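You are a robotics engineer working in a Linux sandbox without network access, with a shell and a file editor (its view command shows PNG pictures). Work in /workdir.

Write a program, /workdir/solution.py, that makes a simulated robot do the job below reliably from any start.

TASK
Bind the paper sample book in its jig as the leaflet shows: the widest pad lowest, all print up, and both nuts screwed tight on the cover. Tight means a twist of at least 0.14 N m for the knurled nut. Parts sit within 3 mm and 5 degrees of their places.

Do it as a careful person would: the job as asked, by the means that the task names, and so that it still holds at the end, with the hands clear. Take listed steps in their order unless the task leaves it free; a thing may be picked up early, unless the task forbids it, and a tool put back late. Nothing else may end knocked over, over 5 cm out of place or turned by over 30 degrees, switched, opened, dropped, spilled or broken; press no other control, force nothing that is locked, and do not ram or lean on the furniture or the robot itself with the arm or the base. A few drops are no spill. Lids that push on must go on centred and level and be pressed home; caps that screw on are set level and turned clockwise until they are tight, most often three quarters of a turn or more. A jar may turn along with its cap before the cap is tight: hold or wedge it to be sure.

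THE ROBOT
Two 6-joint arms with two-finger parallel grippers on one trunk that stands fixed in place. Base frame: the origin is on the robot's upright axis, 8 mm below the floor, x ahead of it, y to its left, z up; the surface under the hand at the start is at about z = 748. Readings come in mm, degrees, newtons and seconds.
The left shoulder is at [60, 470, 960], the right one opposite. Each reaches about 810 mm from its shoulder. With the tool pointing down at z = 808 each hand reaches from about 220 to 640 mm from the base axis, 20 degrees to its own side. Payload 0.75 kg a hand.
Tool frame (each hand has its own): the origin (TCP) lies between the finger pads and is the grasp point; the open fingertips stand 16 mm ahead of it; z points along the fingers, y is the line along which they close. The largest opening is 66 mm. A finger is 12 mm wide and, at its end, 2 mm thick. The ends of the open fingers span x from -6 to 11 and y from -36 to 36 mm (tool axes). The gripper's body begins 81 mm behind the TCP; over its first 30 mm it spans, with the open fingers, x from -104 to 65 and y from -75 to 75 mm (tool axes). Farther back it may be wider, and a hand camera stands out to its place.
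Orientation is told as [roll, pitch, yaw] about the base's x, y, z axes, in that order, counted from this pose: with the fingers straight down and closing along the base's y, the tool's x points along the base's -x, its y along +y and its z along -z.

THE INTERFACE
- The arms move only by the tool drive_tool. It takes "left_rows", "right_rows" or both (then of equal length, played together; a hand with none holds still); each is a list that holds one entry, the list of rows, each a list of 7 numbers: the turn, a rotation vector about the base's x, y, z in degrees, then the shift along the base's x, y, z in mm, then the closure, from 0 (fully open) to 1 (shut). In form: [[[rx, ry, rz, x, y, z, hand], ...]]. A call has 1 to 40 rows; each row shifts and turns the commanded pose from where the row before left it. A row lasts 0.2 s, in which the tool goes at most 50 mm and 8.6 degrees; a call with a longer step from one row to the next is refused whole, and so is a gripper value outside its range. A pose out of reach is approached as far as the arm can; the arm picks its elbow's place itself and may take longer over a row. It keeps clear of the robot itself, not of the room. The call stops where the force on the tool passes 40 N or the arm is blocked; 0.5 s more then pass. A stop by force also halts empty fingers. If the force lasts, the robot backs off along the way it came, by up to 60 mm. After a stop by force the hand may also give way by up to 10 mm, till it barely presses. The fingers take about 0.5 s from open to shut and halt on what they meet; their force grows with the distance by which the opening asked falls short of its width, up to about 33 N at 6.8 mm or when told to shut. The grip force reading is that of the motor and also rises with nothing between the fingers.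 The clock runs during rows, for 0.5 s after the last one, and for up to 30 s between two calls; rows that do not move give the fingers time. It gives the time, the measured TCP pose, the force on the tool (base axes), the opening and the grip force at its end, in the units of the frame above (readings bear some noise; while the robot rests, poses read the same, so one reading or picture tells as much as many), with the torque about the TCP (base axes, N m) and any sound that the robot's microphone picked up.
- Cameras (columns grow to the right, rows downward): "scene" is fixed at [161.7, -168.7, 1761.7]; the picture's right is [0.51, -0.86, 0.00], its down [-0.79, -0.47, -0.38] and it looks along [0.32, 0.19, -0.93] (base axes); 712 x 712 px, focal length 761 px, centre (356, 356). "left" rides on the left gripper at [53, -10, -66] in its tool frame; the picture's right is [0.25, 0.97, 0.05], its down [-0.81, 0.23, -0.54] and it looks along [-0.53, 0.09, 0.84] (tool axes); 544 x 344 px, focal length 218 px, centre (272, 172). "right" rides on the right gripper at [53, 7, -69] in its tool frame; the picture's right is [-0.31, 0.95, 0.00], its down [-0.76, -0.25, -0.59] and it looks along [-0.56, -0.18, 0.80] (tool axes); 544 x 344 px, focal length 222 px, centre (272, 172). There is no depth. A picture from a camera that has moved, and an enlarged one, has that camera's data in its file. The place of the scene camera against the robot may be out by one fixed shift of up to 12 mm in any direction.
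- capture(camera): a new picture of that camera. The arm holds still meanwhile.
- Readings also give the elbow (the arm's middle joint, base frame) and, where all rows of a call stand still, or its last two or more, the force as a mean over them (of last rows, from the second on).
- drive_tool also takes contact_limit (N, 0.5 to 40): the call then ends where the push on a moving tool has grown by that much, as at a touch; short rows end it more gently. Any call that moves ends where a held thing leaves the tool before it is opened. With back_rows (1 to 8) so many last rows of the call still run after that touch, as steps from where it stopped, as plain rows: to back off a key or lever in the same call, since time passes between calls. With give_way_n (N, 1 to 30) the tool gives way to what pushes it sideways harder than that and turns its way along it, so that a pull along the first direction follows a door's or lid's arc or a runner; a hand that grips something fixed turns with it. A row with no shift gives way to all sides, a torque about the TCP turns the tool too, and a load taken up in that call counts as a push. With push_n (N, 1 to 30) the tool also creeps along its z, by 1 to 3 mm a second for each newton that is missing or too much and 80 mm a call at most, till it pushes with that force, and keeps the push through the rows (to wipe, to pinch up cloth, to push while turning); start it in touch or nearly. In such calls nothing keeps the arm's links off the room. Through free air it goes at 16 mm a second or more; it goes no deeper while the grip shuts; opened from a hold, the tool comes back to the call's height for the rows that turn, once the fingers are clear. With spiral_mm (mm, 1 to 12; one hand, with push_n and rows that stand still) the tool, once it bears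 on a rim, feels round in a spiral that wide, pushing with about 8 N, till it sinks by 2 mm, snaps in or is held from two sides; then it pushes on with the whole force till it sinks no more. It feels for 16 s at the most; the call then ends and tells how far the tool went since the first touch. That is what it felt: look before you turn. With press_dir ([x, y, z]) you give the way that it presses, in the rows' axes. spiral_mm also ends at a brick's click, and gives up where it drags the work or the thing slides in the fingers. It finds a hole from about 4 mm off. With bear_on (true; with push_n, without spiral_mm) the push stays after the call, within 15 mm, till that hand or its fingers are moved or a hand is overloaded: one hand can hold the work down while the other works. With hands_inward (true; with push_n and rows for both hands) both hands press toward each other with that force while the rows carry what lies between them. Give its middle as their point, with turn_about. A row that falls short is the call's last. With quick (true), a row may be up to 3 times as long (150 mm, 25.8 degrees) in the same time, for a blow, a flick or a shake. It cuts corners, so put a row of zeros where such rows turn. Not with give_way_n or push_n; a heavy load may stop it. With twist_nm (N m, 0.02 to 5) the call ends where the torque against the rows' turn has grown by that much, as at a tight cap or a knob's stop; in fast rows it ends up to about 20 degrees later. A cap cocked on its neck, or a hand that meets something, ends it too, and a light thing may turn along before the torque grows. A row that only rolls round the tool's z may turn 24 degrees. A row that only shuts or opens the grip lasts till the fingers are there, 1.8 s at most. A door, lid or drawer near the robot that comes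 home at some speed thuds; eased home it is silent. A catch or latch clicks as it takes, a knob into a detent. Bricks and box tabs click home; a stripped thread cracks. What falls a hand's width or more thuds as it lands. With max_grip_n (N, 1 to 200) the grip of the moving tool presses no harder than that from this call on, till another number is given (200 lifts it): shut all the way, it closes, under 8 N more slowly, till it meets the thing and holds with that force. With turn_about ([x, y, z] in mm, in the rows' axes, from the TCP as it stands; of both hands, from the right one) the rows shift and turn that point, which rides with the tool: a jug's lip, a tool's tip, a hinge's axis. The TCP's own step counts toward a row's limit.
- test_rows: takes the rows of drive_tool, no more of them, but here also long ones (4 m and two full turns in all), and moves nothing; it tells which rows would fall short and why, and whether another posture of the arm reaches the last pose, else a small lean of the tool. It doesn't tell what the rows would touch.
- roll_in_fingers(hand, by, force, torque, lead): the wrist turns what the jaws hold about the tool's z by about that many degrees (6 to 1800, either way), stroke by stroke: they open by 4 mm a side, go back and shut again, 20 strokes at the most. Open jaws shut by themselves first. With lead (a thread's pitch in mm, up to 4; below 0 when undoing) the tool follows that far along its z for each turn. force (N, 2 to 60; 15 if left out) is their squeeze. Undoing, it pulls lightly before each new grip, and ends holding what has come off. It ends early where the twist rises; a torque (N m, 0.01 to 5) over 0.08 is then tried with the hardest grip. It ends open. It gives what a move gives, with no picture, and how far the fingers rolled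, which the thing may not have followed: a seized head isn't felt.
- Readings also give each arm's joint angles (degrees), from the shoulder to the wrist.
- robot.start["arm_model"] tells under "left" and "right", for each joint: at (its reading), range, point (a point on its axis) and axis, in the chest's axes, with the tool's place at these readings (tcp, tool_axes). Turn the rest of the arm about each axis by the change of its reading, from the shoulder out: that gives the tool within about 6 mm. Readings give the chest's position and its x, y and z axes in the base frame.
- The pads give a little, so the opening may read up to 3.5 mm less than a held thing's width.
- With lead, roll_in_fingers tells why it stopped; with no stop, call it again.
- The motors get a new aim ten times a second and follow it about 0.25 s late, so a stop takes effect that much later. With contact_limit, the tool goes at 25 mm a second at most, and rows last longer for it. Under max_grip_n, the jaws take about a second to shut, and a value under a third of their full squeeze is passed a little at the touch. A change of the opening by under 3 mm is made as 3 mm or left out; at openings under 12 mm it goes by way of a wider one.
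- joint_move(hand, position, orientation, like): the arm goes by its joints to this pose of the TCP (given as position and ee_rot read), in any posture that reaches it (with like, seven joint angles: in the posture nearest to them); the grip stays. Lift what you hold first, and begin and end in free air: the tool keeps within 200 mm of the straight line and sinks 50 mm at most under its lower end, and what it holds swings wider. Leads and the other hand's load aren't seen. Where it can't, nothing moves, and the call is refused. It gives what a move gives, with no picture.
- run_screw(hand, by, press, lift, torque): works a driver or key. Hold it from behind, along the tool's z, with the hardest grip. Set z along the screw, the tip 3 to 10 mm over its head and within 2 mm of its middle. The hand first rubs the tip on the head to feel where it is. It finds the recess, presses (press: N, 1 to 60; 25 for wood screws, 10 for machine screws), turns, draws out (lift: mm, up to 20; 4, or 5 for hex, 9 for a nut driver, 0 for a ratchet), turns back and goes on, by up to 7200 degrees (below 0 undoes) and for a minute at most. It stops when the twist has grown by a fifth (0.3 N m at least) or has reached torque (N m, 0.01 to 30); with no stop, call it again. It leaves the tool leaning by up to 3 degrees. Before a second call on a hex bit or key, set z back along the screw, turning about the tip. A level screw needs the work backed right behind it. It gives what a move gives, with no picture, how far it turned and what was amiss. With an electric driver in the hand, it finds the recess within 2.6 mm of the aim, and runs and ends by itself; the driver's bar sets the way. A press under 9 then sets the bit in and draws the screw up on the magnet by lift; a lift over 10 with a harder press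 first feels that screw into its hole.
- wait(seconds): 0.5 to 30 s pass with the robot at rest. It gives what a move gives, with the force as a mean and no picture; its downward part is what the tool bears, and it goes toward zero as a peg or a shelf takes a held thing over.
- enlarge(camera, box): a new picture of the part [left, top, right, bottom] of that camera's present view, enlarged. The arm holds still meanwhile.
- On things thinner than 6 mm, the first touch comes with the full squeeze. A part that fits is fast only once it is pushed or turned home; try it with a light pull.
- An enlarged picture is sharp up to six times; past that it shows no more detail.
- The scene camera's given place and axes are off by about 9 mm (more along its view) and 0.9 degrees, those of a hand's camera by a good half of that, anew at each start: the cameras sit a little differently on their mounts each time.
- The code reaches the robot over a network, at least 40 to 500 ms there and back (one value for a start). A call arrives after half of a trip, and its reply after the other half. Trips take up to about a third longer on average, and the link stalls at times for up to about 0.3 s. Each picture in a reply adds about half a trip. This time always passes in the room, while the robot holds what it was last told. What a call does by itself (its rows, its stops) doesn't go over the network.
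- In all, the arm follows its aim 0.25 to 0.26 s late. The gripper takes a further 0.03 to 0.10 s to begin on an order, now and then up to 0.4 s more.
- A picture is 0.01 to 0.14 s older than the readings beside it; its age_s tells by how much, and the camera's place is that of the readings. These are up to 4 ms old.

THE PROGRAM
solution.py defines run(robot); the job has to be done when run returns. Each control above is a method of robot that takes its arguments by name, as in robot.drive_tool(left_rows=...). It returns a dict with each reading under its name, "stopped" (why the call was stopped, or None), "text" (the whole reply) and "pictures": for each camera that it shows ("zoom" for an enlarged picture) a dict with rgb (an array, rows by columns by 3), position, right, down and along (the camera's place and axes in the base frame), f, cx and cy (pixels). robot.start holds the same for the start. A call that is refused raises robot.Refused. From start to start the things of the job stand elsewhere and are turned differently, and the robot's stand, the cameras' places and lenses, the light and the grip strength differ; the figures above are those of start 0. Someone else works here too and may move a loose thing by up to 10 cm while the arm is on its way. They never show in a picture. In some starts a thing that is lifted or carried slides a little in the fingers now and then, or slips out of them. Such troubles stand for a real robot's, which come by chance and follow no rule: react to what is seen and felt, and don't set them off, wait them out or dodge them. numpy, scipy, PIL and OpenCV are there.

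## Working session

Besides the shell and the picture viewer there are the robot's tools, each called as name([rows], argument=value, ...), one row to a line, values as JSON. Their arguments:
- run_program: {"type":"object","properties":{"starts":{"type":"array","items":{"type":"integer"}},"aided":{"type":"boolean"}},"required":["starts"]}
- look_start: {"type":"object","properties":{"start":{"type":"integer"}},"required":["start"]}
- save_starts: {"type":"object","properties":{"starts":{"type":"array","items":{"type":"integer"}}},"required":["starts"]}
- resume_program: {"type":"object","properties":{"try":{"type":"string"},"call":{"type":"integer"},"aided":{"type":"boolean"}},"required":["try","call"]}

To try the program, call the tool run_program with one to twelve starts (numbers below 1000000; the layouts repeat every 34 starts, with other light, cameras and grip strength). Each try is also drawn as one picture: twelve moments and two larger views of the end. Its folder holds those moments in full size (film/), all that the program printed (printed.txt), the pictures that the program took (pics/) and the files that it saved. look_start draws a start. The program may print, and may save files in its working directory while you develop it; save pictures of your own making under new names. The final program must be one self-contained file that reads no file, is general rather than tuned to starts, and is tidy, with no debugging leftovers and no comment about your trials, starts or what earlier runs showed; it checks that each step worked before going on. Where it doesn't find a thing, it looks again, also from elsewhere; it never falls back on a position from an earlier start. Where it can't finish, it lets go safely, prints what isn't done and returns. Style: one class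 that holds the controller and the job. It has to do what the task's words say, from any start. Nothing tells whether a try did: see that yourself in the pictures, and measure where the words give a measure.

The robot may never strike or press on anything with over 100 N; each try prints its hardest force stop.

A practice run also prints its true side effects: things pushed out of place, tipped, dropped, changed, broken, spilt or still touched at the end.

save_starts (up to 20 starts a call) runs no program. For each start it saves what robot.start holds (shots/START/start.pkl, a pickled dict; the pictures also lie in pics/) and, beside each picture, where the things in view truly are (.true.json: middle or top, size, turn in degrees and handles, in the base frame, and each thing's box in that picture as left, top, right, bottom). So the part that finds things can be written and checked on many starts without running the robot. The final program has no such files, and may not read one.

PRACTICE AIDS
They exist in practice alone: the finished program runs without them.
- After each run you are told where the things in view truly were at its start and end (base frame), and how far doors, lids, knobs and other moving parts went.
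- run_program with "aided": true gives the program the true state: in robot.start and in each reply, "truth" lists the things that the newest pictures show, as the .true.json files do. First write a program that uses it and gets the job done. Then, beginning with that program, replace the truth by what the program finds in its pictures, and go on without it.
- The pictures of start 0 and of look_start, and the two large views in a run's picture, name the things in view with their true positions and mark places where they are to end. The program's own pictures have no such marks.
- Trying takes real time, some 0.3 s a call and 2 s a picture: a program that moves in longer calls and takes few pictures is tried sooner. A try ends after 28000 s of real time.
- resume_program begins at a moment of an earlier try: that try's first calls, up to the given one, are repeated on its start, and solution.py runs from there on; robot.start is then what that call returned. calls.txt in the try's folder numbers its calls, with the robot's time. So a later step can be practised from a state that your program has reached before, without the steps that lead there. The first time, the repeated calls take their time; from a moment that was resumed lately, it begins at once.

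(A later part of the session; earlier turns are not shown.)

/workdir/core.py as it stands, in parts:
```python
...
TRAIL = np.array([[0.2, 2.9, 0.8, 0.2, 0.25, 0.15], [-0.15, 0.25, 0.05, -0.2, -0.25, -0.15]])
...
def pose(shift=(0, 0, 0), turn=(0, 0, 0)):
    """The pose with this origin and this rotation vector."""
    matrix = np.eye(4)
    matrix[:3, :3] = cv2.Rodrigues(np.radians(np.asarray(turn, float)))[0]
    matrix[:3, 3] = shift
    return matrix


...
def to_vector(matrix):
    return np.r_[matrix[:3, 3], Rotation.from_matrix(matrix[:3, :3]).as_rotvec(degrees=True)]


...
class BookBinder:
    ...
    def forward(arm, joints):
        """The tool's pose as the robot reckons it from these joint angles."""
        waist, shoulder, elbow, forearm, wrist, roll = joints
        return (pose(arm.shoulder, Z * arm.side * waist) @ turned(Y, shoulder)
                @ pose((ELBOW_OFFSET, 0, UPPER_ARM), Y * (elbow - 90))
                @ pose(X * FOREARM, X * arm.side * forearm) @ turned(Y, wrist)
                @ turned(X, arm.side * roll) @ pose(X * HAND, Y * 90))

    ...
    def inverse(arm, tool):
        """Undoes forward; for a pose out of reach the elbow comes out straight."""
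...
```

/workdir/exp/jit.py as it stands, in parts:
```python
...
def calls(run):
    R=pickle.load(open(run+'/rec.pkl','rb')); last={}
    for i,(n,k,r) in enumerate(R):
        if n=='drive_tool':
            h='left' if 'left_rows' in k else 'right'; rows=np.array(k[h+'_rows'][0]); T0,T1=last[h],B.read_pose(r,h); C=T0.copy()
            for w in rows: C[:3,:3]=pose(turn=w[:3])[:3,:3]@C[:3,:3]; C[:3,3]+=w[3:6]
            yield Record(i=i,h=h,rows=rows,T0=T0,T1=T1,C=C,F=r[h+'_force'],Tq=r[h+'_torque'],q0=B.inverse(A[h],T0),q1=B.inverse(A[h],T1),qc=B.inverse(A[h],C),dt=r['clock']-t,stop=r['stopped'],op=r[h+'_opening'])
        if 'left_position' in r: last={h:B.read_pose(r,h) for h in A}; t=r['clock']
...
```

```bash
cd /workdir; cat src/dev.txt; cat exp/full.py; cat summ.py
```

```text
# ======== practice only ========
import pickle, time, traceback
from PIL import Image
np.set_printoptions(precision=2,suppress=True,linewidth=220)
REC=[]; LOG=[None]
def strip(r): return {**r,'pictures':{c:{k:v for k,v in p.items() if k!='rgb'} for c,p in r['pictures'].items()}}
def log(*a): print(*a,file=LOG[0],flush=True)
class Spy:
    def __init__(s,robot):
        s.r=robot; s.start=robot.start; s.Refused=robot.Refused; s.n=0; s.truth={}; s.last=robot.start; s.note(robot.start)
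    def note(s,r):
        for t in r.get('truth') or []:
            s.truth[(t['name'],t['size'][1]) if t['name']!='knurled nut' else (t['name'],round(t['centre'][0]/30),round(t['centre'][1]/30))]=t
    def __getattr__(s,n):
        def f(**k):
            r=getattr(s.r,n)(**k); s.n+=1; s.note(r); REC.append((n,k,strip(r)))
            if 'left_position' in r:
                s.last=r
                x=[l for l in r['text'].split('\n') if l and not l.startswith(('left_','right_','chest','clock','left joints','right joints','stops so far','stopped in'))]
                if x or r['stopped']: log('   !!',s.n,n,r['stopped'],x)
            return r
        return f
def P(b,*a): log('[%d %.0fs]'%(b.robot.n,b.robot.last['clock']),*a)
_fit=BookBinder.fit; NF=[0]
def overlay(b,model,place,views,name,reach,colour=None):
    ims=[]
    for v,c in views:
        im=cv2.resize((v.rgb*np.where(v.free>0,1,.7)[...,None]+np.where(v.free>0,0,40)[...,None]*np.array([1,0,0])).astype(np.uint8),None,fx=2,fy=2,interpolation=cv2.INTER_CUBIC); L=inv(c)@place
        for S in filter(len,model(inv(L)[:3,3])):
            m=b.match_edges(v,L,S,reach,colour)
            for Q,col in((b.pixels(v,apply(L,S[:,3])),(255,0,255)),(b.pixels(v,apply(L,S[:,0])),(255,0,0)),(m[m[:,7]>0,3:5],(0,255,0))):
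                for p in Q:
                    if np.abs(p).max()<3000: cv2.circle(im,(int((p[0]*2+.5)*16),int((p[1]*2+.5)*16)),22,col,-1,cv2.LINE_AA,4)
        ims.append(im)
    Image.fromarray(np.hstack(ims)).save(name,quality=88)
def fit(b,model,guess,doubt,views,reaches,start=None,colour=None):
    r=_fit(b,model,guess,doubt,views,reaches,start,colour); NF[0]+=1
    who=[f.name for f in traceback.extract_stack(limit=4)[:-1] if f.name not in('<genexpr>','g')][-1]
    kind='brass' if getattr(model,'__name__','')=='nut' else None
    if kind: pickle.dump(dict(kind=kind,who=who,posts=getattr(model,'keywords',None),scale=b.scale,stack=b.stack,guess=guess,doubt=doubt,reaches=reaches,start=start,result=r.pose,truth=b.robot.truth,
        views=[(dict(rgb=v.rgb.astype(np.uint8),free=v.free,focal=v.focal,centre=v.centre),c) for v,c in views]),open('d%04d_%s.pkl'%(b.robot.n,who),'wb'))
    if who not in QUIET or r.share<.65:
        overlay(b,model,r.pose,views,'f%04d_%d_%s.jpg'%(b.robot.n,NF[0],who),reaches[-1],colour)
        P(b,'  fit',NF[0],who,'share %.2f hits %d'%(r.share,r.hits),'moved',to_vector(inv(guess)@r.pose))
    return r
QUIET={'sight_jig','find_fingers'}
BookBinder.fit=fit
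def savemap(b,name):
    M=inv(np.array([[1,.5,1/3],[-1,.5,1/3],[0,-1,1/3]])); im=np.exp((np.where(b.map>8,-9,b.map)+[-.13,-.22,4.75])@M)-6; im[b.map[...,0]>8]=(255,0,255)
    im=np.ascontiguousarray(np.clip(im,0,255).astype(np.uint8)); im=cv2.resize(im,None,fx=2,fy=2)
    px=lambda Q:(((Q[:,:2]-MAP_ORIGIN)/MAP_CELL*2+.5)[:,::-1]).astype(np.int32)
    if b.leaflet: cv2.polylines(im,[px(apply(b.leaflet.pose,[[-b.leaflet.width/2,0,0],[b.leaflet.width/2,0,0]]))],False,(255,255,255),2)
    for k in SIZES:
        f=b.spot(k,count=4 if k=='brass' else 2); log('   ',k,[(round(float(s),2),T[:2,3].round().tolist()) for s,T in f])
        for s,T in f[:2 if k=='brass' else 1]: cv2.polylines(im,[px(apply(T,np.array([[-1,-1,0],[1,-1,0],[1,1,0],[-1,1,0]])*SIZES[k]*b.scale/2))],True,(255,0,0),1)
    Image.fromarray(im[::-1,::-1]).save(name)
_survey=BookBinder.survey
def survey(b,*a,**k):
    _survey(b,*a,**k); P(b,'survey; leaflet',to_vector(b.leaflet.pose),b.leaflet.width); savemap(b,'map%04d.png'%b.robot.n)
BookBinder.survey=survey
def report(b):
    P(b,'jig',to_vector(b.jig),'len %.2f table %.1f'%(b.scale*160,b.table))
    for a in b.arms:
        E=[]
        for s in b.sightings:
            if s.arm is a:
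                T=s.jig.copy(); T[:3,3]*=b.scale/s.scale; E.append(to_vector(inv(b.jig)@b.camera(s)@T))
        log('   ',a.name,len(E),'off',a.offsets,'base',to_vector(a.base),'mount',to_vector(inv(a.finger_fit)@a.mount_error),'rms',np.sqrt(np.mean(np.square(E),0)) if E else '')
def dump(b):
    pickle.dump({k:v for k,v in b.__dict__.items() if k!='robot'},open('state%04d.pkl'%b.robot.n,'wb'))
def restore(b,f):
    b.__dict__.update(pickle.load(open(f,'rb')))
def run(robot):
    LOG[0]=open('log.txt','w'); REC.append(('start',{},robot.start))
    t=time.process_time()
    if 'RESUME' in globals():
        b=BookBinder.__new__(BookBinder); b.robot=Spy(robot); b.robot.n=RESUME[1]; b.robot.last={'clock':0}
        restore(b,'/workdir/runs/%s/state%04d.pkl'%RESUME)
    else: b=BookBinder(Spy(robot))
    try: main(b)
    except Exception as e: traceback.print_exc(file=LOG[0]); print('EXC',repr(e))
    pickle.dump(REC,open('rec.pkl','wb'))
    P(b,'end cpu %.0f'%(time.process_time()-t))
def trace(name,before=None,after=None):
    f=getattr(BookBinder,name)
    def g(b,*a,**k):
        if before: before(b,*a,**k)
        r=f(b,*a,**k)
        if after: after(b,r,*a,**k)
        return r
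    setattr(BookBinder,name,g)
SEAT=[None]
def gdesc(G): return 'lean %.0f e %.0f flip %d'%(np.degrees(np.arcsin(G[2,0])),apply(G,FINGERTIP)[0],G[0,0]<0)
trace('plan',after=lambda b,r,kind,place,seat:P(b,'PLAN',kind,to_vector(place),r.take.arm.name,gdesc(r.take.grasp),'cost %.2f'%r.cost,'direct' if r.direct else to_vector(r.goal)))
trace('pick',after=lambda b,r,kind,take:P(b,'PICK',kind,r,take.arm.opening,to_vector(take.grasp@take.arm.held.pose) if r else ''))
trace('thread',before=lambda b,arm,seat:SEAT.__setitem__(0,seat),after=lambda b,r,arm,seat:P(b,'ENGAGED',r is not None))
trace('sight_posts',after=lambda b,r,arm,seat:(SEAT.__setitem__(0,r),P(b,'POSTS',to_vector(inv(seat)@r))))
trace('touch_cover',before=lambda b,arm,seat:SEAT.__setitem__(0,None),after=lambda b,r,arm,seat:P(b,'TOUCH %.1f F%.0f'%((r-seat)[2,3],REC[-2][2][arm.name+'_force'][2])))
trace('slide_down',after=lambda b,r,arm,seat:P(b,'SLID %.1f'%b.hole_height(arm,seat)))
def _sp(b,r,view,tip):
    P(b,'POST',r)
    im=np.clip(view.rgb,0,255).astype(np.uint8).copy()
    for p in b.pixels(view,apply(inv(b.camera(view)),b.circle_edges(tip+(0 if r is None else np.r_[r,0]),1.5*b.scale,0,10)[:,0])): cv2.circle(im,(int(np.clip(p[0],-99,999)*16),int(np.clip(p[1],-99,999)*16)),14,(255,0,0),-1,cv2.LINE_AA,4)
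    Image.fromarray(im).save('f%04d_post%s.jpg'%(b.robot.n,'_none'*(r is None)))
trace('spot_post',after=_sp)
trace('let_go',before=lambda b,arm:SEAT.__setitem__(0,None))
def _drv(b,r,arm,*a,**k):
    if SEAT[0] is not None and arm.held:
        H=apply(inv(SEAT[0])@b.tool(arm)@arm.held.pose,b.holes(arm.held.kind))-b.holes(arm.held.kind)-Z*(POST_TOP-b.stack)*b.scale
        P(b,'     holes',H.ravel(),'lag2 %.2f Fz %.1f'%((arm.joints-arm.command)[1],b.robot.last[arm.name+'_force'][2]),'lower' if 'nudge' in [f.name for f in traceback.extract_stack(limit=5)] else 'follow')
trace('drive',after=_drv)

def nuts(b): return [(t['centre'],t['yaw']) for t in b.robot.last.get('truth') or [] if t['name']=='knurled nut']
NUT=[None,[]]
def _drv2(b,r,arm,*a,**k):
    who=[f.name for f in traceback.extract_stack(limit=5)]
    if 'turn_nut' in who and (who[2]=='follow' or who[2]=='spread' and not len(a[0])) and 'line' not in who and 'cross' not in who and 'straddle' not in who:
        T=NUT[0]; c=apply(T[0],FINGERTIP); e=apply(b.tool(arm),FINGERTIP)-c
        NUT[1].append('[%.1f %.1f %.1f F%.0f T%.2f]'%(*e,arm.force,arm.torque))
trace('drive',after=_drv2)
def _t0(b,arm,tools,*a): NUT[:]=tools,[]
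trace('turn_nut',before=_t0,after=lambda b,r,arm,tools,step,*a:P(b,'TURN',arm.name[0],'lean %.0f n %d step %d'%(np.degrees(np.arccos(-tools[0][2,2]*.999999)),len(tools),step),'T',*['%.0f'%(100*t) for t in r],'|',*NUT[1]))
trace('draw_nearer',after=lambda b,r,kind,place:P(b,'DRAWN',kind))
trace('check_seat',after=lambda b,r,arm,kind,post=0.:P(b,'SEAT',kind,None if r is None else to_vector(inv(b.seat(kind,post))@r)))
trace('prepare',after=lambda b,r:(report(b),dump(b)))
trace('add',after=lambda b,r,k:(P(b,'ADDED',k),dump(b)))
trace('fasten',after=lambda b,r,k:(P(b,'FASTENED',k),dump(b)))
trace('withdraw',before=lambda b:(P(b,'WITHDRAW'),dump(b)))
def main(b): b.bind()
"""summ.py NNN : one line of events per run"""
import sys,glob,re
for d in sorted(glob.glob('/workdir/runs/%s_*'%sys.argv[1]),key=lambda d:int(d.split('start')[1])):
    try: L=open(d+'/log.txt').read().split('\n')
    except OSError: print(d,'no log'); continue
    o=[]; n0=0; turns=0; bad=0; pk=[]
    for l in L:
        m=re.match(r'\[(\d+) (\d+)s\] +(\w+)(.*)',l)
        if '!!' in l: o.append('!!'+l.split()[1])
        if 'Error' in l: o.append(l[:60])
        if not m: continue
        n,w,r=int(m[1]),m[3],m[4].split()
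        if w=='PLAN': o.append('| '+r[0][:2]+' '+re.search(r'(left|right) lean (\S+)',l).expand(r'\1')[0]+re.search(r'lean (\S+)',l)[1]+('' if 'direct' in l else '*'))
        if w=='PICK':
            n0=n
            if r[1]=='False': o.append('MISS@%d'%n)
        if w=='ENGAGED': o.append('e%d'%(n-n0)+('' if r[0]=='True' else 'LOST')); n0=n
        if w=='DRAWN': o.append('DRAWN@%d'%n)
        if w=='SLID': o.append('s%d'%(n-n0))
        if w=='POST' and r[0]=='None': o.append('np')
        if w=='SEAT' and r[1]=='None': o.append('NOSEAT@%d'%n)
        if w=='survey' and len(o): o.append('SURVEY@%d'%n)
        if w=='TURN':
            turns+=1; T=[int(x) for x in l.split(' T ')[1].split('|')[0].split()] if ' T ' in l else []; bad+=not T; pk+=T
        if w=='FASTENED': o.append('t%d/%d pk%d OK'%(turns,bad,sorted(pk)[-3])); turns=bad=0; pk=[]
    print(d.split('start')[1],*o,*(['t%d/%d'%(turns,bad)] if turns else []),L[-2][:14])
```

```bash
cd /workdir; grep -E "TURN|SEAT brass|FASTENED" runs/037_start2/log.txt | cut -c1-420 | tail -22; echo; grep -E "TURN|SEAT brass|FASTENED" runs/037_start14/log.txt | cut -c1-330 | tail -14
```

```text
[516 756s] SEAT brass [ 0.16  0.69  5.66 -0.84 -0.21  0.04]
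[540 807s] TURN l lean 10 n 31 step 9 T 0 -2 2 -0 | [-0.5 0.5 -3.4 F9 T0.02] [-0.8 1.4 -3.4 F4 T0.00] [0.4 1.3 -4.0 F7 T-0.02] [1.2 1.2 -4.1 F6 T0.02] [1.2 0.9 -4.0 F6 T-0.00] [-0.1 2.9 -7.4 F0 T-0.00]
[555 837s] TURN l lean 10 n 31 step 9 T -2 -5 2 5 | [-1.7 0.1 0.3 F4 T0.00] [-1.2 1.1 -0.1 F1 T-0.02] [-0.2 2.1 -0.0 F4 T-0.05] [1.9 1.6 -0.2 F3 T0.02] [2.3 0.9 -0.6 F4 T0.05] [3.8 -1.1 6.2 F-1 T0.00]
[570 865s] TURN l lean 10 n 31 step 9 T -3 -4 1 4 | [0.6 0.6 -0.3 F8 T-0.01] [-0.3 0.5 -0.3 F1 T-0.03] [-0.5 0.4 -0.5 F2 T-0.04] [-0.2 0.6 -0.5 F3 T0.01] [-0.4 0.6 -0.6 F4 T0.04] [-0.6 1.5 -1.7 F-2 T0.01]
[583 891s] TURN l lean 10 n 31 step 9 T -4 8 3 1 | [-0.4 -0.3 -2.3 F2 T0.02] [-1.1 0.1 -2.6 F1 T-0.04] [-1.0 0.3 -2.9 F3 T0.08] [-0.8 0.9 -3.0 F2 T0.03] [0.4 0.8 -3.1 F3 T0.01] [0.5 2.6 -5.8 F1 T-0.02]
[595 916s] TURN l lean 10 n 31 step 9 T -0 3 3 -1 | [-1.2 0.7 -0.2 F-0 T-0.01] [-0.8 0.7 -0.7 F2 T-0.00] [-0.2 0.8 -1.0 F4 T0.03] [0.6 0.7 -0.8 F2 T0.03] [1.3 0.4 -0.8 F2 T-0.01] [3.6 0.6 7.6 F1 T-0.01]
[602 925s] SEAT brass None

[672 1199s] TURN l lean 0 n 68 step 3 T 4 5 4 3 6 5 4 3 7 6 -1 5 6 9 9 6 7 7 7 6 6 6 3 | [0.3 -0.2 -1.7 F3 T0.04] [0.3 -0.2 -1.5 F10 T0.04] [-0.2 -0.1 -1.9 F8 T0.05] [0.0 0.1 -1.9 F9 T0.04] [-0.4 -0.2 -1.8 F8 T0.03] [-0.4 0.0 -1.8 F9 T0.06] [-0.6 0.1 -1.8 F8 T0.05] [-0.5 0.4 -1.8 F10 T0.04] [-0.2 0.1 -2.0 F9 T0.03] [-0.1 0.3 -2.
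[679 1208s] SEAT brass [ 0.67  0.27  0.33 -0.33 -0.42 -0.01]
[704 1259s] TURN l lean 0 n 68 step 3 T 3 3 2 5 4 2 6 7 2 0 -2 -0 7 3 1 12 | [0.2 1.3 0.7 F2 T0.02] [0.2 1.4 0.4 F8 T0.03] [0.3 1.1 0.4 F10 T0.03] [0.4 1.0 0.6 F9 T0.02] [0.4 1.1 0.4 F9 T0.05] [0.5 0.7 0.3 F9 T0.04] [0.7 0.7 0.1 F9 T0.02] [0.6 0.7 0.2 F9 T0.06] [0.6 0.4 0.1 F10 T0.07] [0.6 0.4 -0.1 F9 T0.02] [0.6 0.3 0.0 F9 T0.0
[722 1286s] TURN l lean 0 n 10 step 1 T 9 11 13 14 18 14 24 23 16 | [-0.6 1.1 -2.3 F2 T0.03] [0.1 1.2 -2.6 F14 T0.09] [0.3 1.2 -2.6 F14 T0.11] [0.5 1.1 -2.5 F14 T0.13] [0.6 1.0 -2.5 F13 T0.14] [0.6 1.1 -2.5 F12 T0.18] [0.6 1.1 -2.6 F12 T0.14] [0.7 1.1 -2.6 F11 T0.24] [0.8 0.9 -2.6 F12 T0.23] [0.8 0.4 -2.9 F12 T0.16] [0.9 -0.2 -3
[739 1310s] TURN l lean 0 n 10 step 1 T 21 26 31 32 24 25 18 10 14 | [0.9 1.1 -0.1 F4 T0.02] [0.4 1.0 -0.1 F8 T0.21] [0.4 1.0 -0.2 F6 T0.26] [0.4 0.9 -0.3 F7 T0.31] [0.7 0.9 -0.3 F7 T0.32] [0.9 0.6 -0.8 F13 T0.24] [0.8 0.1 -1.0 F6 T0.25] [0.3 0.9 -1.2 F4 T0.18] [0.4 0.9 -1.6 F13 T0.10] [0.3 0.8 -1.6 F6 T0.14] [0.0 0.3 -1.9 F1 T-
[747 1326s] SEAT brass [ 0.31  0.42  0.01 -0.38  0.04 -0.02]
[747 1326s] FASTENED -55.0
[866 1505s] SEAT brass [ 0.08  0.13  4.48  0.38 -2.01 -0.03]
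[885 1546s] TURN l lean 20 n 26 step 9 T 1 -4 | [-0.4 1.7 -1.1 F1 T0.02] [0.1 2.9 -1.3 F3 T0.01] [3.6 4.2 -1.1 F9 T-0.03] [4.6 4.1 -1.9 F2 T0.03]
[894 1565s] TURN l lean 20 n 26 step 9 T -2 4 | [0.2 -0.7 0.9 F3 T0.01] [0.8 3.6 -0.2 F1 T-0.02] [3.4 4.8 0.2 F9 T0.04] [3.3 4.2 0.2 F2 T-0.00]
[904 1586s] TURN l lean 20 n 26 step 9 T 0 -1 | [-0.2 -1.5 -1.1 F4 T0.01] [1.4 4.3 -1.4 F3 T0.00] [4.4 4.7 -1.3 F8 T-0.01] [5.2 4.4 -1.4 F2 T0.03]
[912 1602s] TURN l lean 20 n 26 step 9 T -0 | [0.2 -0.5 -1.3 F8 T0.03] [0.9 4.5 -1.0 F3 T-0.00] [0.8 4.7 -1.7 F-1 T-0.02]
[920 1618s] TURN l lean 20 n 26 step 9 T -2 0 | [-1.2 -1.1 -1.4 F1 T-0.01] [0.3 3.3 -1.9 F2 T-0.02] [4.9 5.5 -2.1 F8 T0.00] [5.1 4.3 -4.1 F1 T0.04]
[928 1635s] SEAT brass None
```

```bash
cd /workdir; cat exp/lay.py | head -60; cat rec.py; cat tr.py; cat ed.py
```

```text
import sys; sys.path.insert(0,'/workdir')
import core; from core import *; from truth import *
np.set_printoptions(precision=1,suppress=True,linewidth=200)
def lay(s):
    T=truth(s)+(truth(s+34))
    if not T: return None,None
    b=BookBinder(Record(start=start(s))); bb=[t for t in T if t['name']=='back board'][0]; b.scale=bb['size'][0]/160; b.jig=pose((*bb['centre'][:2],bb['foot_top_z'][0]),Z*bb['yaw']); b.table=b.jig[2,3]-8*b.scale
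    L=[t for t in T if t['name']=='leaflet']
    b.leaflet=Record(pose=pose((*L[0]['centre'][:2],b.table),Z*L[0]['yaw'])@pose(-Y*L[0]['size'][1]/2),width=L[0]['size'][0],height=L[0]['size'][2]) if L else Record(pose=b.jig@pose((0,152,-8)),width=430,height=275)
    loc=(b.cells-b.jig[:2,3])@b.jig[:2,:2]; b.map[(loc[...,1]>-190)&(loc[...,1]<150)|(np.abs(loc[...,0])>280)&(loc[...,1]>0)]=0; b.map[(np.abs(loc)<(115,50)).all(2)]=1
    P=[]
    for t in T:
        k={'front cover':'dark','knurled nut':'brass'}.get(t['name']) or (min(list(SIZES)[:4],key=lambda k:abs(SIZES[k][1]*b.scale-t['size'][1])) if t['name']=='sample pad' else None)
        if k and not any(norm(p[:2,3]-t['centre'][:2])<8 for _,p in P): P.append((k,pose(t['centre']-Z*t['size'][2]/2,Z*t['yaw'])))
    return b,P
def gd(G): return 'l%.0f e%.0f'%(np.degrees(np.arcsin(G[2,0])),apply(G,FINGERTIP)[0])
if __name__=='__main__':
  for s in range(34):
    b,P=lay(s)
    if not b: continue
    o=[]
    for k,st in (('blue',4),('green',14),('dark',44)):
        b.stack=st; O=b.options(k,b.seat(k),True); m=min(O,key=lambda o:o.cost); o.append('%s %.1f %s n%d el%.0f'%(m.arm.name[0],m.cost,gd(m.grasp),sum(x.cost<3 for x in O),b.solve(m.arm,m.place@m.grasp)[2]))
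    b.stack=48
    for p in (-55,55):
        try: a,h=b.longest_stroke(b.seat('brass',p)); o.append('%s%d/%.0f'%(a.name[0],len(h)*5,np.degrees(np.arccos(-h[0][2,2]*.99999))))
        except RuntimeError: o.append('X')
    print(s,to_vector(b.jig)[[0,1,5]],'%.0f'%min(norm((b.jig[:3,3]-a.shoulder)[:2]) for a in b.arms),' | '.join(o))
import pickle,numpy as np,sys,os,re
np.set_printoptions(precision=1,suppress=True,linewidth=200)
d=sys.argv[1] if '/' in sys.argv[1] else '/workdir/runs/'+sys.argv[1]
R=pickle.load(open(d+'/rec.pkl','rb')); m=re.search(r"^RESUME=\(.*,(\d+)\)",open(d+'/solution.py').read(),re.M); o=int(m[1]) if m else 0
for i in range(int(sys.argv[2]),int(sys.argv[3])+1):
    n,k,r=R[i-o]; h='left' if 'left_rows' in k else 'right'
    if n!='drive_tool': print(i,n); continue
    rows=np.array(k[h+'_rows'][0]); print(i,h[0],len(rows),rows.sum(0)[3:6],'c%.2f'%rows[-1,6],r[h+'_position'],'F',r[h+'_force'],'T',r[h+'_torque'],r[h+'_opening'],r[h+'_gripper_force'],r['stopped'] or '')
import pickle,sys,re
d=sys.argv[1] if '/' in sys.argv[1] else '/workdir/runs/'+sys.argv[1]
R=pickle.load(open(d+'/rec.pkl','rb')); m=re.search(r"^RESUME=\(.*,(\d+)\)",open(d+'/solution.py').read(),re.M); o=int(m[1]) if m else 0
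for i in range(int(sys.argv[2]),min(int(sys.argv[3])+1,len(R)+o)):
    T=R[i-o][2].get('truth') or []
    s=[(t['name'][:7],t['centre'],t['yaw'],t['foot_top_z']) for t in T if any(n in t['name'] for n in sys.argv[4:])]
    if s and R[i-o][0]!='drive_tool': print(i,*s)
import glob
def rep(old,new,n=1):
    hit=[f for f in glob.glob('/workdir/src/*') if old in open(f).read()]
    assert len(hit)==1 and (n is None or open(hit[0]).read().count(old)==n),(old,hit)
    s=open(hit[0]).read(); open(hit[0],'w').write(s.replace(old,new))
def fn(name,new):
    "replace a whole method (with decorators) by new text"
    import re
    for f in glob.glob('/workdir/src/*.py'):
        s=open(f).read(); m=re.search(r'(    @\w+\n)?    def '+name+r'\(.*?\n(?=\n*(    @|    def |    # ----|def |\Z))',s,re.S) if False else None
        L=s.split('\n'); i=[k for k,l in enumerate(L) if l.startswith('    def '+name+'(')]
        if not i: continue
        a=i[0]; b=a+1
        if L[a-1].startswith('    @'): a-=1
        while b<len(L) and (L[b]=='' or L[b].startswith('     ')): b+=1
        tail=L[b:] or ['']
        open(f,'w').write('\n'.join(L[:a]+(new.strip('\n').split('\n')+[''] if new.strip() else [])+([''] if tail[0].startswith('def') else [])+tail)); return
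    raise KeyError(name)
```

```bash
cd /workdir; cat exp/jit.py; python3 rec.py 037_start2 546 557; python3 rec.py 037_start2 590 596; echo; python3 rec.py 037_start14 880 886;  python3 rec.py 037_start14 898 905
```

```text
import sys,glob,pickle; sys.path.insert(0,'/workdir')
from core import *
np.set_printoptions(precision=2,suppress=True,linewidth=200)
B=BookBinder; A={n:Record(name=n,side=s,shoulder=np.array([60.,-470*s,960])) for n,s in(('left',-1),('right',1))}
def calls(run):
    R=pickle.load(open(run+'/rec.pkl','rb')); last={}
    for i,(n,k,r) in enumerate(R):
        if n=='drive_tool':
            h='left' if 'left_rows' in k else 'right'; rows=np.array(k[h+'_rows'][0]); T0,T1=last[h],B.read_pose(r,h); C=T0.copy()
            for w in rows: C[:3,:3]=pose(turn=w[:3])[:3,:3]@C[:3,:3]; C[:3,3]+=w[3:6]
            yield Record(i=i,h=h,rows=rows,T0=T0,T1=T1,C=C,F=r[h+'_force'],Tq=r[h+'_torque'],q0=B.inverse(A[h],T0),q1=B.inverse(A[h],T1),qc=B.inverse(A[h],C),dt=r['clock']-t,stop=r['stopped'],op=r[h+'_opening'])
        if 'left_position' in r: last={h:B.read_pose(r,h) for h in A}; t=r['clock']
if __name__=='__main__':
    for c in calls('runs/033_start1'):
        if 497<c.i<503 or 508<c.i<516: print(c.i,'dq cmd',c.qc-c.q0,'got',c.q1-c.q0,'err xyz',(c.T1-c.C)[:3,3],'dt %.1f'%c.dt)
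    S=[c for r in glob.glob('runs/03[03]_*') for c in calls(r) if len(c.rows)==3 and -5.5<c.rows[0,5]<-1 and c.F[2]<3]
    E=np.array([c.q1-c.qc for c in S]); print(len(S),'joint sd',E.std(0),'mad',1.48*np.median(np.abs(E),0)); print(np.corrcoef(E.T))
    def rad(c):
        u=unit((c.T0[:3,3]-A[c.h].shoulder)*[1,1,0]); M=np.array([u,np.cross(Z,u),Z]); return np.r_[M@(c.T1-c.C)[:3,3],M@to_vector(c.T1@inv(c.C))[3:]]
    P=np.array([rad(c) for c in S]); el=np.array([c.q0[2] for c in S])
    for lo,hi in((20,40),(40,50),(50,70),(70,170)):
        m=(el>lo)&(el<hi); print(lo,hi,m.sum(),'sd',P[m].std(0),'mad',1.48*np.median(np.abs(P[m]),0))
546 l 3 [-1.2  0.7 -3.5] c0.46 [459.6, 14.6, 839.7] F [4.0, -3.6, 1.5] T [0.08, 0.17, 0.0] 36.4 0.0 
547 l 3 [-1.   0.5 -3.5] c0.46 [458.3, 14.0, 838.9] F [-1.6, 2.9, 1.1] T [0.03, 0.06, -0.01] 36.4 0.1 
548 l 3 [-0.2  0.9 -3.5] c0.46 [456.3, 15.8, 829.0] F [3.2, -6.1, 1.3] T [0.17, 0.07, 0.02] 36.4 0.1 
549 l 2 [0. 0. 0.] c1.00 [456.4, 15.5, 828.7] F [5.9, -7.7, 4.2] T [0.24, 0.2, 0.05] 20.4 28.5 
550 l 12 [ 2.5 -1.8 14. ] c1.00 [457.3, 16.4, 829.2] F [8.6, -10.5, 1.0] T [0.24, 0.06, 0.01] 20.4 28.9 
551 l 11 [ -0.2   3.6 -23.3] c1.00 [458.6, 17.1, 829.8] F [-5.9, 6.5, 3.6] T [0.07, -0.22, 0.0] 20.4 28.8 
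552 l 11 [ 1.1 -0.3 -0.2] c1.00 [460.3, 16.1, 829.6] F [-10.1, 9.8, 2.9] T [-0.17, -0.27, 0.08] 20.4 29.4 
553 l 5 [-1.6 -1.2 -0.2] c1.00 [460.4, 15.3, 829.1] F [-11.2, 10.9, 4.5] T [-0.05, -0.14, 0.08] 20.4 29.3 
554 l 3 [ 2.9 -2.7 14.9] c1.00 [460.6, 15.2, 831.7] F [-11.4, 10.0, -3.1] T [-0.09, -0.2, 0.01] 20.4 28.7 
555 l 2 [0. 0. 0.] c0.45 [461.9, 13.3, 835.9] F [-9.5, 11.2, -1.1] T [-0.1, -0.18, 0.04] 36.4 0.1 
556 l 29 [-2.5  0.8 23.4] c0.46 [457.9, 17.4, 846.2] F [7.7, -9.6, 0.3] T [0.12, 0.14, 0.0] 34.4 0.1 
557 l 4 [ -0.1  -1.9 -16.2] c0.46 [460.5, 14.0, 846.7] F [-9.1, 12.6, 0.3] T [-0.17, -0.08, -0.07] 34.4 0.0 
590 l 12 [ 3.2 -1.6 17.5] c1.00 [457.7, 16.1, 827.6] F [8.0, -10.0, 1.5] T [0.35, 0.04, 0.05] 20.4 29.0 
591 l 11 [ -0.4   3.8 -23.3] c1.00 [458.6, 15.9, 827.9] F [-7.7, 8.3, 3.9] T [-0.1, -0.15, 0.05] 20.4 28.9 
592 l 11 [ 1.1  0.3 -0.2] c1.00 [459.1, 15.3, 828.0] F [-9.7, 9.4, 2.1] T [-0.17, -0.23, 0.08] 20.2 28.9 
593 l 5 [-1.  -0.8 -0.2] c1.00 [459.5, 14.8, 827.8] F [-10.0, 8.7, 1.9] T [-0.2, -0.29, 0.06] 20.2 29.0 
594 l 3 [ 3.5 -4.2 21.4] c1.00 [462.2, 14.9, 837.2] F [3.7, -4.9, -0.1] T [0.09, 0.16, -0.03] 20.0 28.8 
595 l 2 [0. 0. 0.] c0.48 [461.8, 15.0, 836.2] F [5.8, -6.3, 0.6] T [0.11, 0.09, -0.04] 34.0 0.1 
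596 l 8 [-12.9  14.   26.1] c0.48 [461.9, 14.3, 858.1] F [-4.6, 4.7, 1.8] T [-0.1, -0.14, 0.03] 34.0 0.1 

880 l 3 [-0.7  0.8 -3.5] c0.47 [493.7, 36.0, 813.4] F [-9.2, 11.7, 0.9] T [-0.16, -0.07, -0.07] 35.1 0.1 
881 l 2 [0. 0. 0.] c1.00 [493.7, 36.1, 813.4] F [-8.9, 11.9, 1.4] T [-0.18, -0.04, -0.05] 19.7 33.1 
882 l 12 [-0.8 -0.  10. ] c1.00 [494.0, 38.6, 811.7] F [7.0, -6.9, 2.7] T [0.23, 0.03, 0.08] 19.7 33.2 
883 l 11 [ -0.4   4.7 -25. ] c1.00 [497.4, 40.3, 811.3] F [-7.9, 8.3, 9.3] T [-0.07, -0.23, 0.03] 19.5 33.1 
884 l 3 [ 4.3 -1.6 12.6] c1.00 [497.7, 40.2, 811.3] F [-6.1, 4.9, 4.7] T [-0.04, 0.01, 0.0] 19.5 33.0 
885 l 2 [0. 0. 0.] c0.47 [498.3, 40.2, 810.5] F [3.7, -3.1, 1.7] T [0.1, 0.17, -0.01] 34.6 0.1 
886 l 22 [-4.7 -2.9 19.7] c0.47 [492.2, 37.4, 830.9] F [-7.3, 8.8, 1.2] T [0.04, 0.1, 0.05] 34.6 0.0 
898 l 3 [ 0.1 -0.5 -3.6] c0.47 [494.0, 35.5, 815.3] F [1.1, -1.6, 3.4] T [0.09, 0.14, 0.04] 34.2 0.1 
899 l 3 [-0.1 -0.5 -2.5] c0.47 [494.0, 34.6, 812.4] F [5.8, -7.4, 8.4] T [0.0, 0.08, 0.04] 33.8 0.0 
900 l 2 [0. 0. 0.] c1.00 [493.7, 33.1, 812.9] F [-4.7, 4.6, 4.3] T [-0.07, -0.16, -0.03] 19.1 33.2 
901 l 12 [ 1.4  2.3 12.9] c1.00 [495.3, 40.0, 811.2] F [5.9, -5.9, 3.1] T [0.15, 0.07, 0.04] 19.1 33.0 
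902 l 11 [ -1.1   4.  -25. ] c1.00 [498.1, 40.8, 810.7] F [-3.2, 6.2, 7.6] T [-0.14, -0.23, 0.05] 19.1 32.8 
903 l 3 [ 5.2 -0.9 12.4] c1.00 [498.4, 40.5, 810.5] F [4.6, -3.8, 8.5] T [0.15, 0.23, -0.06] 19.1 33.4 
904 l 2 [0. 0. 0.] c0.49 [498.9, 40.6, 810.6] F [1.8, -0.7, 1.5] T [0.02, 0.11, 0.0] 34.2 0.1 
905 l 22 [-4.9 -2.9 19.9] c0.47 [493.7, 36.4, 833.0] F [3.1, -2.6, 1.9] T [0.14, 0.16, 0.05] 34.2 0.1 
```

```bash
cd /workdir; cat > exp/strk.py <<'E'
import sys; from jit import *
run,a,b=sys.argv[1],int(sys.argv[2]),int(sys.argv[3])
C=None
for c in calls('runs/'+run):
    if a<=c.i<=b:
        if C is None: C=B.forward(A[c.h],c.q0-TRAIL[1])
        for w in c.rows: C[:3,:3]=pose(turn=w[:3])[:3,:3]@C[:3,:3]; C[:3,3]+=w[3:6]
        qc=B.inverse(A[c.h],C)
        print(c.i,len(c.rows),'q',c.q1.round(1),'read-cmd',c.q1-qc,'p',c.T1[:3,3].round(1),'F',c.F[2],'op',c.op)
E
export PYTHONPATH=$PYTHONPATH:exp; python3 exp/strk.py 037_start2 588 596;python3 exp/strk.py 037_start2 548 556; python3 exp/strk.py 037_start14 880 886; python3 exp/strk.py 037_start14 899 905
```

```text
588 3 q [51.6 60.6 35.3 -8.5 80.5 79. ] read-cmd [-0.12  0.23  0.65 -0.2  -0.51  0.16] p [456.9  16.1 827. ] F 2.0 op 34.2
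589 2 q [51.7 60.9 34.7 -8.7 80.9 79. ] read-cmd [-0.06  0.52  0.07 -0.33 -0.04  0.2 ] p [456.8  16.  827.1] F -0.1 op 20.2
590 12 q [49.7 53.1 50.  -3.2 66.8 32.4] read-cmd [-0.2   2.06  0.17  0.31 -0.34 -0.27] p [457.7  16.1 827.6] F 1.5 op 20.4
591 11 q [ 47.2  52.8  50.8   5.1  65.8 -17.8] read-cmd [-0.22 -0.19  0.22  0.9  -0.1  -0.41] p [458.6  15.9 827.9] F 3.9 op 20.4
592 11 q [ 45.4  59.4  37.7  10.3  78.  -65.1] read-cmd [-0.12  1.   -2.17  0.78  1.92 -0.12] p [459.1  15.3 828. ] F 2.1 op 20.2
593 5 q [ 45.3  64.3  28.   10.6  85.3 -79.2] read-cmd [-0.12  2.41 -5.    0.41  3.55  0.35] p [459.5  14.8 827.8] F 1.9 op 20.2
594 3 q [ 45.   65.7  23.4  10.6  88.5 -79.2] read-cmd [-0.36  3.82 -5.57  0.48  4.07 -0.17] p [462.2  14.9 837.2] F -0.1 op 20.0
595 2 q [ 45.1  65.9  23.1  10.7  88.7 -79.1] read-cmd [-0.35  4.05 -5.83  0.51  4.28 -0.05] p [461.8  15.  836.2] F 0.6 op 34.0
596 8 q [ 45.   67.8  15.2  10.9  94.5 -78.1] read-cmd [-0.2   4.07 -4.99  0.36 -2.57 -0.94] p [461.9  14.3 858.1] F 1.8 op 34.0
548 3 q [51.7 60.7 34.7 -8.5 81.1 78.6] read-cmd [-0.1   0.44  0.87 -0.12 -0.77 -0.07] p [456.3  15.8 829. ] F 1.3 op 36.4
549 2 q [51.7 60.7 34.8 -8.5 80.9 78.6] read-cmd [-0.09  0.43  0.94 -0.11 -0.93 -0.06] p [456.4  15.5 828.7] F 4.2 op 20.4
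550 12 q [49.8 53.1 49.7 -3.4 67.3 32.9] read-cmd [-0.25  2.19 -0.04  0.27  0.02 -0.06] p [457.3  16.4 829.2] F 1.0 op 20.4
551 11 q [ 47.1  52.7  50.5   5.   66.4 -18. ] read-cmd [-0.38 -0.09 -0.02  0.9   0.5  -0.89] p [458.6  17.1 829.8] F 3.6 op 20.4
552 11 q [ 45.4  59.7  36.7   9.9  78.8 -64.6] read-cmd [-0.24  1.33 -2.82  0.33  2.57  0.16] p [460.3  16.1 829.6] F 2.9 op 20.4
553 5 q [ 45.2  63.8  28.8  10.4  84.7 -78.5] read-cmd [-0.3   1.83 -3.75  0.14  2.7   0.7 ] p [460.4  15.3 829.1] F 4.5 op 20.4
554 3 q [ 45.2  64.6  26.6  10.3  86.4 -78.4] read-cmd [-0.28  2.86 -3.49  0.11  2.75 -0.25] p [460.6  15.2 831.7] F -3.1 op 20.4
555 2 q [ 45.2  65.1  24.9  10.4  87.2 -78.1] read-cmd [-0.28  3.35 -5.24  0.21  3.54  0.08] p [461.9  13.3 835.9] F -1.1 op 36.4
556 29 q [51.4 59.6 33.6 -8.4 83.1 78. ] read-cmd [-0.27  0.86  2.17 -0.02 -1.41 -0.47] p [457.9  17.4 846.2] F 0.3 op 34.4
880 3 q [ 51.2  61.6  37.8 -20.   74.9  75.3] read-cmd [-0.14  0.62 -0.01 -0.38  0.12 -0.28] p [493.7  36.  813.4] F 0.9 op 35.1
881 2 q [ 51.2  61.8  37.5 -20.   75.2  75.4] read-cmd [-0.13  0.77 -0.31 -0.41  0.39 -0.22] p [493.7  36.1 813.4] F 1.4 op 19.7
882 12 q [47.1 50.6 59.6 -8.7 52.5 26.6] read-cmd [-0.28  1.93 -0.44 -0.89  0.16  0.57] p [494.   38.6 811.7] F 2.7 op 19.7
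883 11 q [ 41.5  52.2  56.3  11.1  56.1 -34.3] read-cmd [-0.55 -0.76  0.3  -0.   -0.46 -0.26] p [497.4  40.3 811.3] F 9.3 op 19.5
884 3 q [ 41.5  52.3  56.1  11.1  56.2 -34.4] read-cmd [-0.56  0.6  -0.1   0.43  0.29 -0.47] p [497.7  40.2 811.3] F 4.7 op 19.5
885 2 q [ 41.5  52.2  56.6  11.1  55.5 -34.4] read-cmd [-0.57  0.49  0.34  0.46 -0.41 -0.46] p [498.3  40.2 810.5] F 1.7 op 34.6
886 22 q [ 51.1  60.4  36.8 -19.5  77.5  74.1] read-cmd [-0.24  0.81 -0.47 -0.29  0.78 -0.65] p [492.2  37.4 830.9] F 1.2 op 34.6
899 3 q [ 51.3  61.4  38.5 -20.3  73.9  75.7] read-cmd [-0.01  0.02  0.7  -0.68 -0.9   0.02] p [494.   34.6 812.4] F 8.4 op 33.8
900 2 q [ 51.4  61.5  38.3 -20.2  73.8  75.6] read-cmd [ 0.08  0.07  0.5  -0.61 -0.96 -0.06] p [493.7  33.1 812.9] F 4.3 op 19.1
901 12 q [46.8 50.5 59.8 -8.4 52.2 26.2] read-cmd [-0.49  1.74 -0.17  0.38 -0.53 -0.7 ] p [495.3  40.  811.2] F 3.1 op 19.1
902 11 q [ 41.5  52.   56.9  11.1  55.3 -34.2] read-cmd [-0.65 -0.5  -0.24  0.92 -0.13 -0.94] p [498.1  40.8 810.7] F 7.6 op 19.1
903 3 q [ 41.4  52.   57.   11.3  55.1 -34.4] read-cmd [-0.57  0.99 -0.92  1.48  0.94 -1.18] p [498.4  40.5 810.5] F 8.5 op 19.1
904 2 q [ 41.4  52.1  56.9  11.2  55.  -34.3] read-cmd [-0.58  1.01 -0.99  1.38  0.93 -1.13] p [498.9  40.6 810.6] F 1.5 op 34.2
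905 22 q [ 51.   60.4  36.4 -19.3  77.4  74.2] read-cmd [-0.09  0.02  0.5  -0.03 -0.68 -0.44] p [493.7  36.4 833. ] F 1.9 op 34.2
```

```bash
cd /workdir; cat > exp/leak2.py <<'E'
import sys; from jit import *
run=sys.argv[1]; hand=sys.argv[2]; a,b=int(sys.argv[3]),int(sys.argv[4])
C=None
for c in calls('runs/'+run):
    if c.h!=hand: continue
    if C is None: C=B.forward(A[c.h],c.q0-TRAIL.mean(0))
    for w in c.rows: C[:3,:3]=pose(turn=w[:3])[:3,:3]@C[:3,:3]; C[:3,3]+=w[3:6]
    # error of integrated command against the reading, J2 lag removed by using the pitch
    E=lambda lag:B.forward(A[c.h],c.q1-np.array([0,lag,.42,0,0,0]))
    if a<=c.i<=b and (len(sys.argv)>5 or (c.q1[1]-c.q0[1]>.25 and c.T1[2,3]<c.T0[2,3]-2 and len(c.rows)==3 and c.i%3==0)):
        T=E(.25); print(c.i,len(c.rows),'dq2 %.1f'%(c.q1-c.q0)[1],'dp',(T-C)[:3,3].round(1),'rot(tool)',to_vector(inv(C)@T)[3:],'q6 %.0f q3 %.0f'%(c.q1[5],c.q1[2]),'F',c.F[2],c.op)
E
export PYTHONPATH=$PYTHONPATH:exp; python3 exp/leak2.py 037_start2 left 0 600
```

```text
189 3 dq2 0.9 dp [-0.4  2.  -5.6] rot(tool) [-0.18  0.21 -0.03] q6 -123 q3 110 F 1.9 60.6
216 3 dq2 0.7 dp [-1.5 -0.5 -7.9] rot(tool) [-0.99 -0.05  0.3 ] q6 131 q3 37 F 0.8 48.0
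219 3 dq2 0.5 dp [-0.9 -0.8 -8. ] rot(tool) [-0.89 -0.06  0.43] q6 132 q3 38 F 0.8 48.0
222 3 dq2 0.3 dp [-0.1 -1.7 -6.9] rot(tool) [-0.76  0.24  0.22] q6 131 q3 38 F 2.2 48.0
252 3 dq2 0.7 dp [-2.8 -1.9 -7.4] rot(tool) [-0.53  0.59  0.45] q6 7 q3 64 F 1.2 55.0
261 3 dq2 0.5 dp [-0.9 -1.3 -4.1] rot(tool) [-0.83  0.12  0.19] q6 147 q3 91 F 2.1 42.0
402 3 dq2 0.8 dp [ 0.6 -0.7 -3.6] rot(tool) [-0.08  0.33  0.03] q6 -3 q3 88 F 3.5 43.0
423 3 dq2 0.4 dp [ 0.1  2.1 -7.6] rot(tool) [-0.51 -0.01 -0.29] q6 122 q3 51 F -0.2 30.0
441 3 dq2 0.3 dp [ 0.5  1.1 -5.8] rot(tool) [-0.42  0.16 -0.14] q6 121 q3 50 F 2.4 30.0
```

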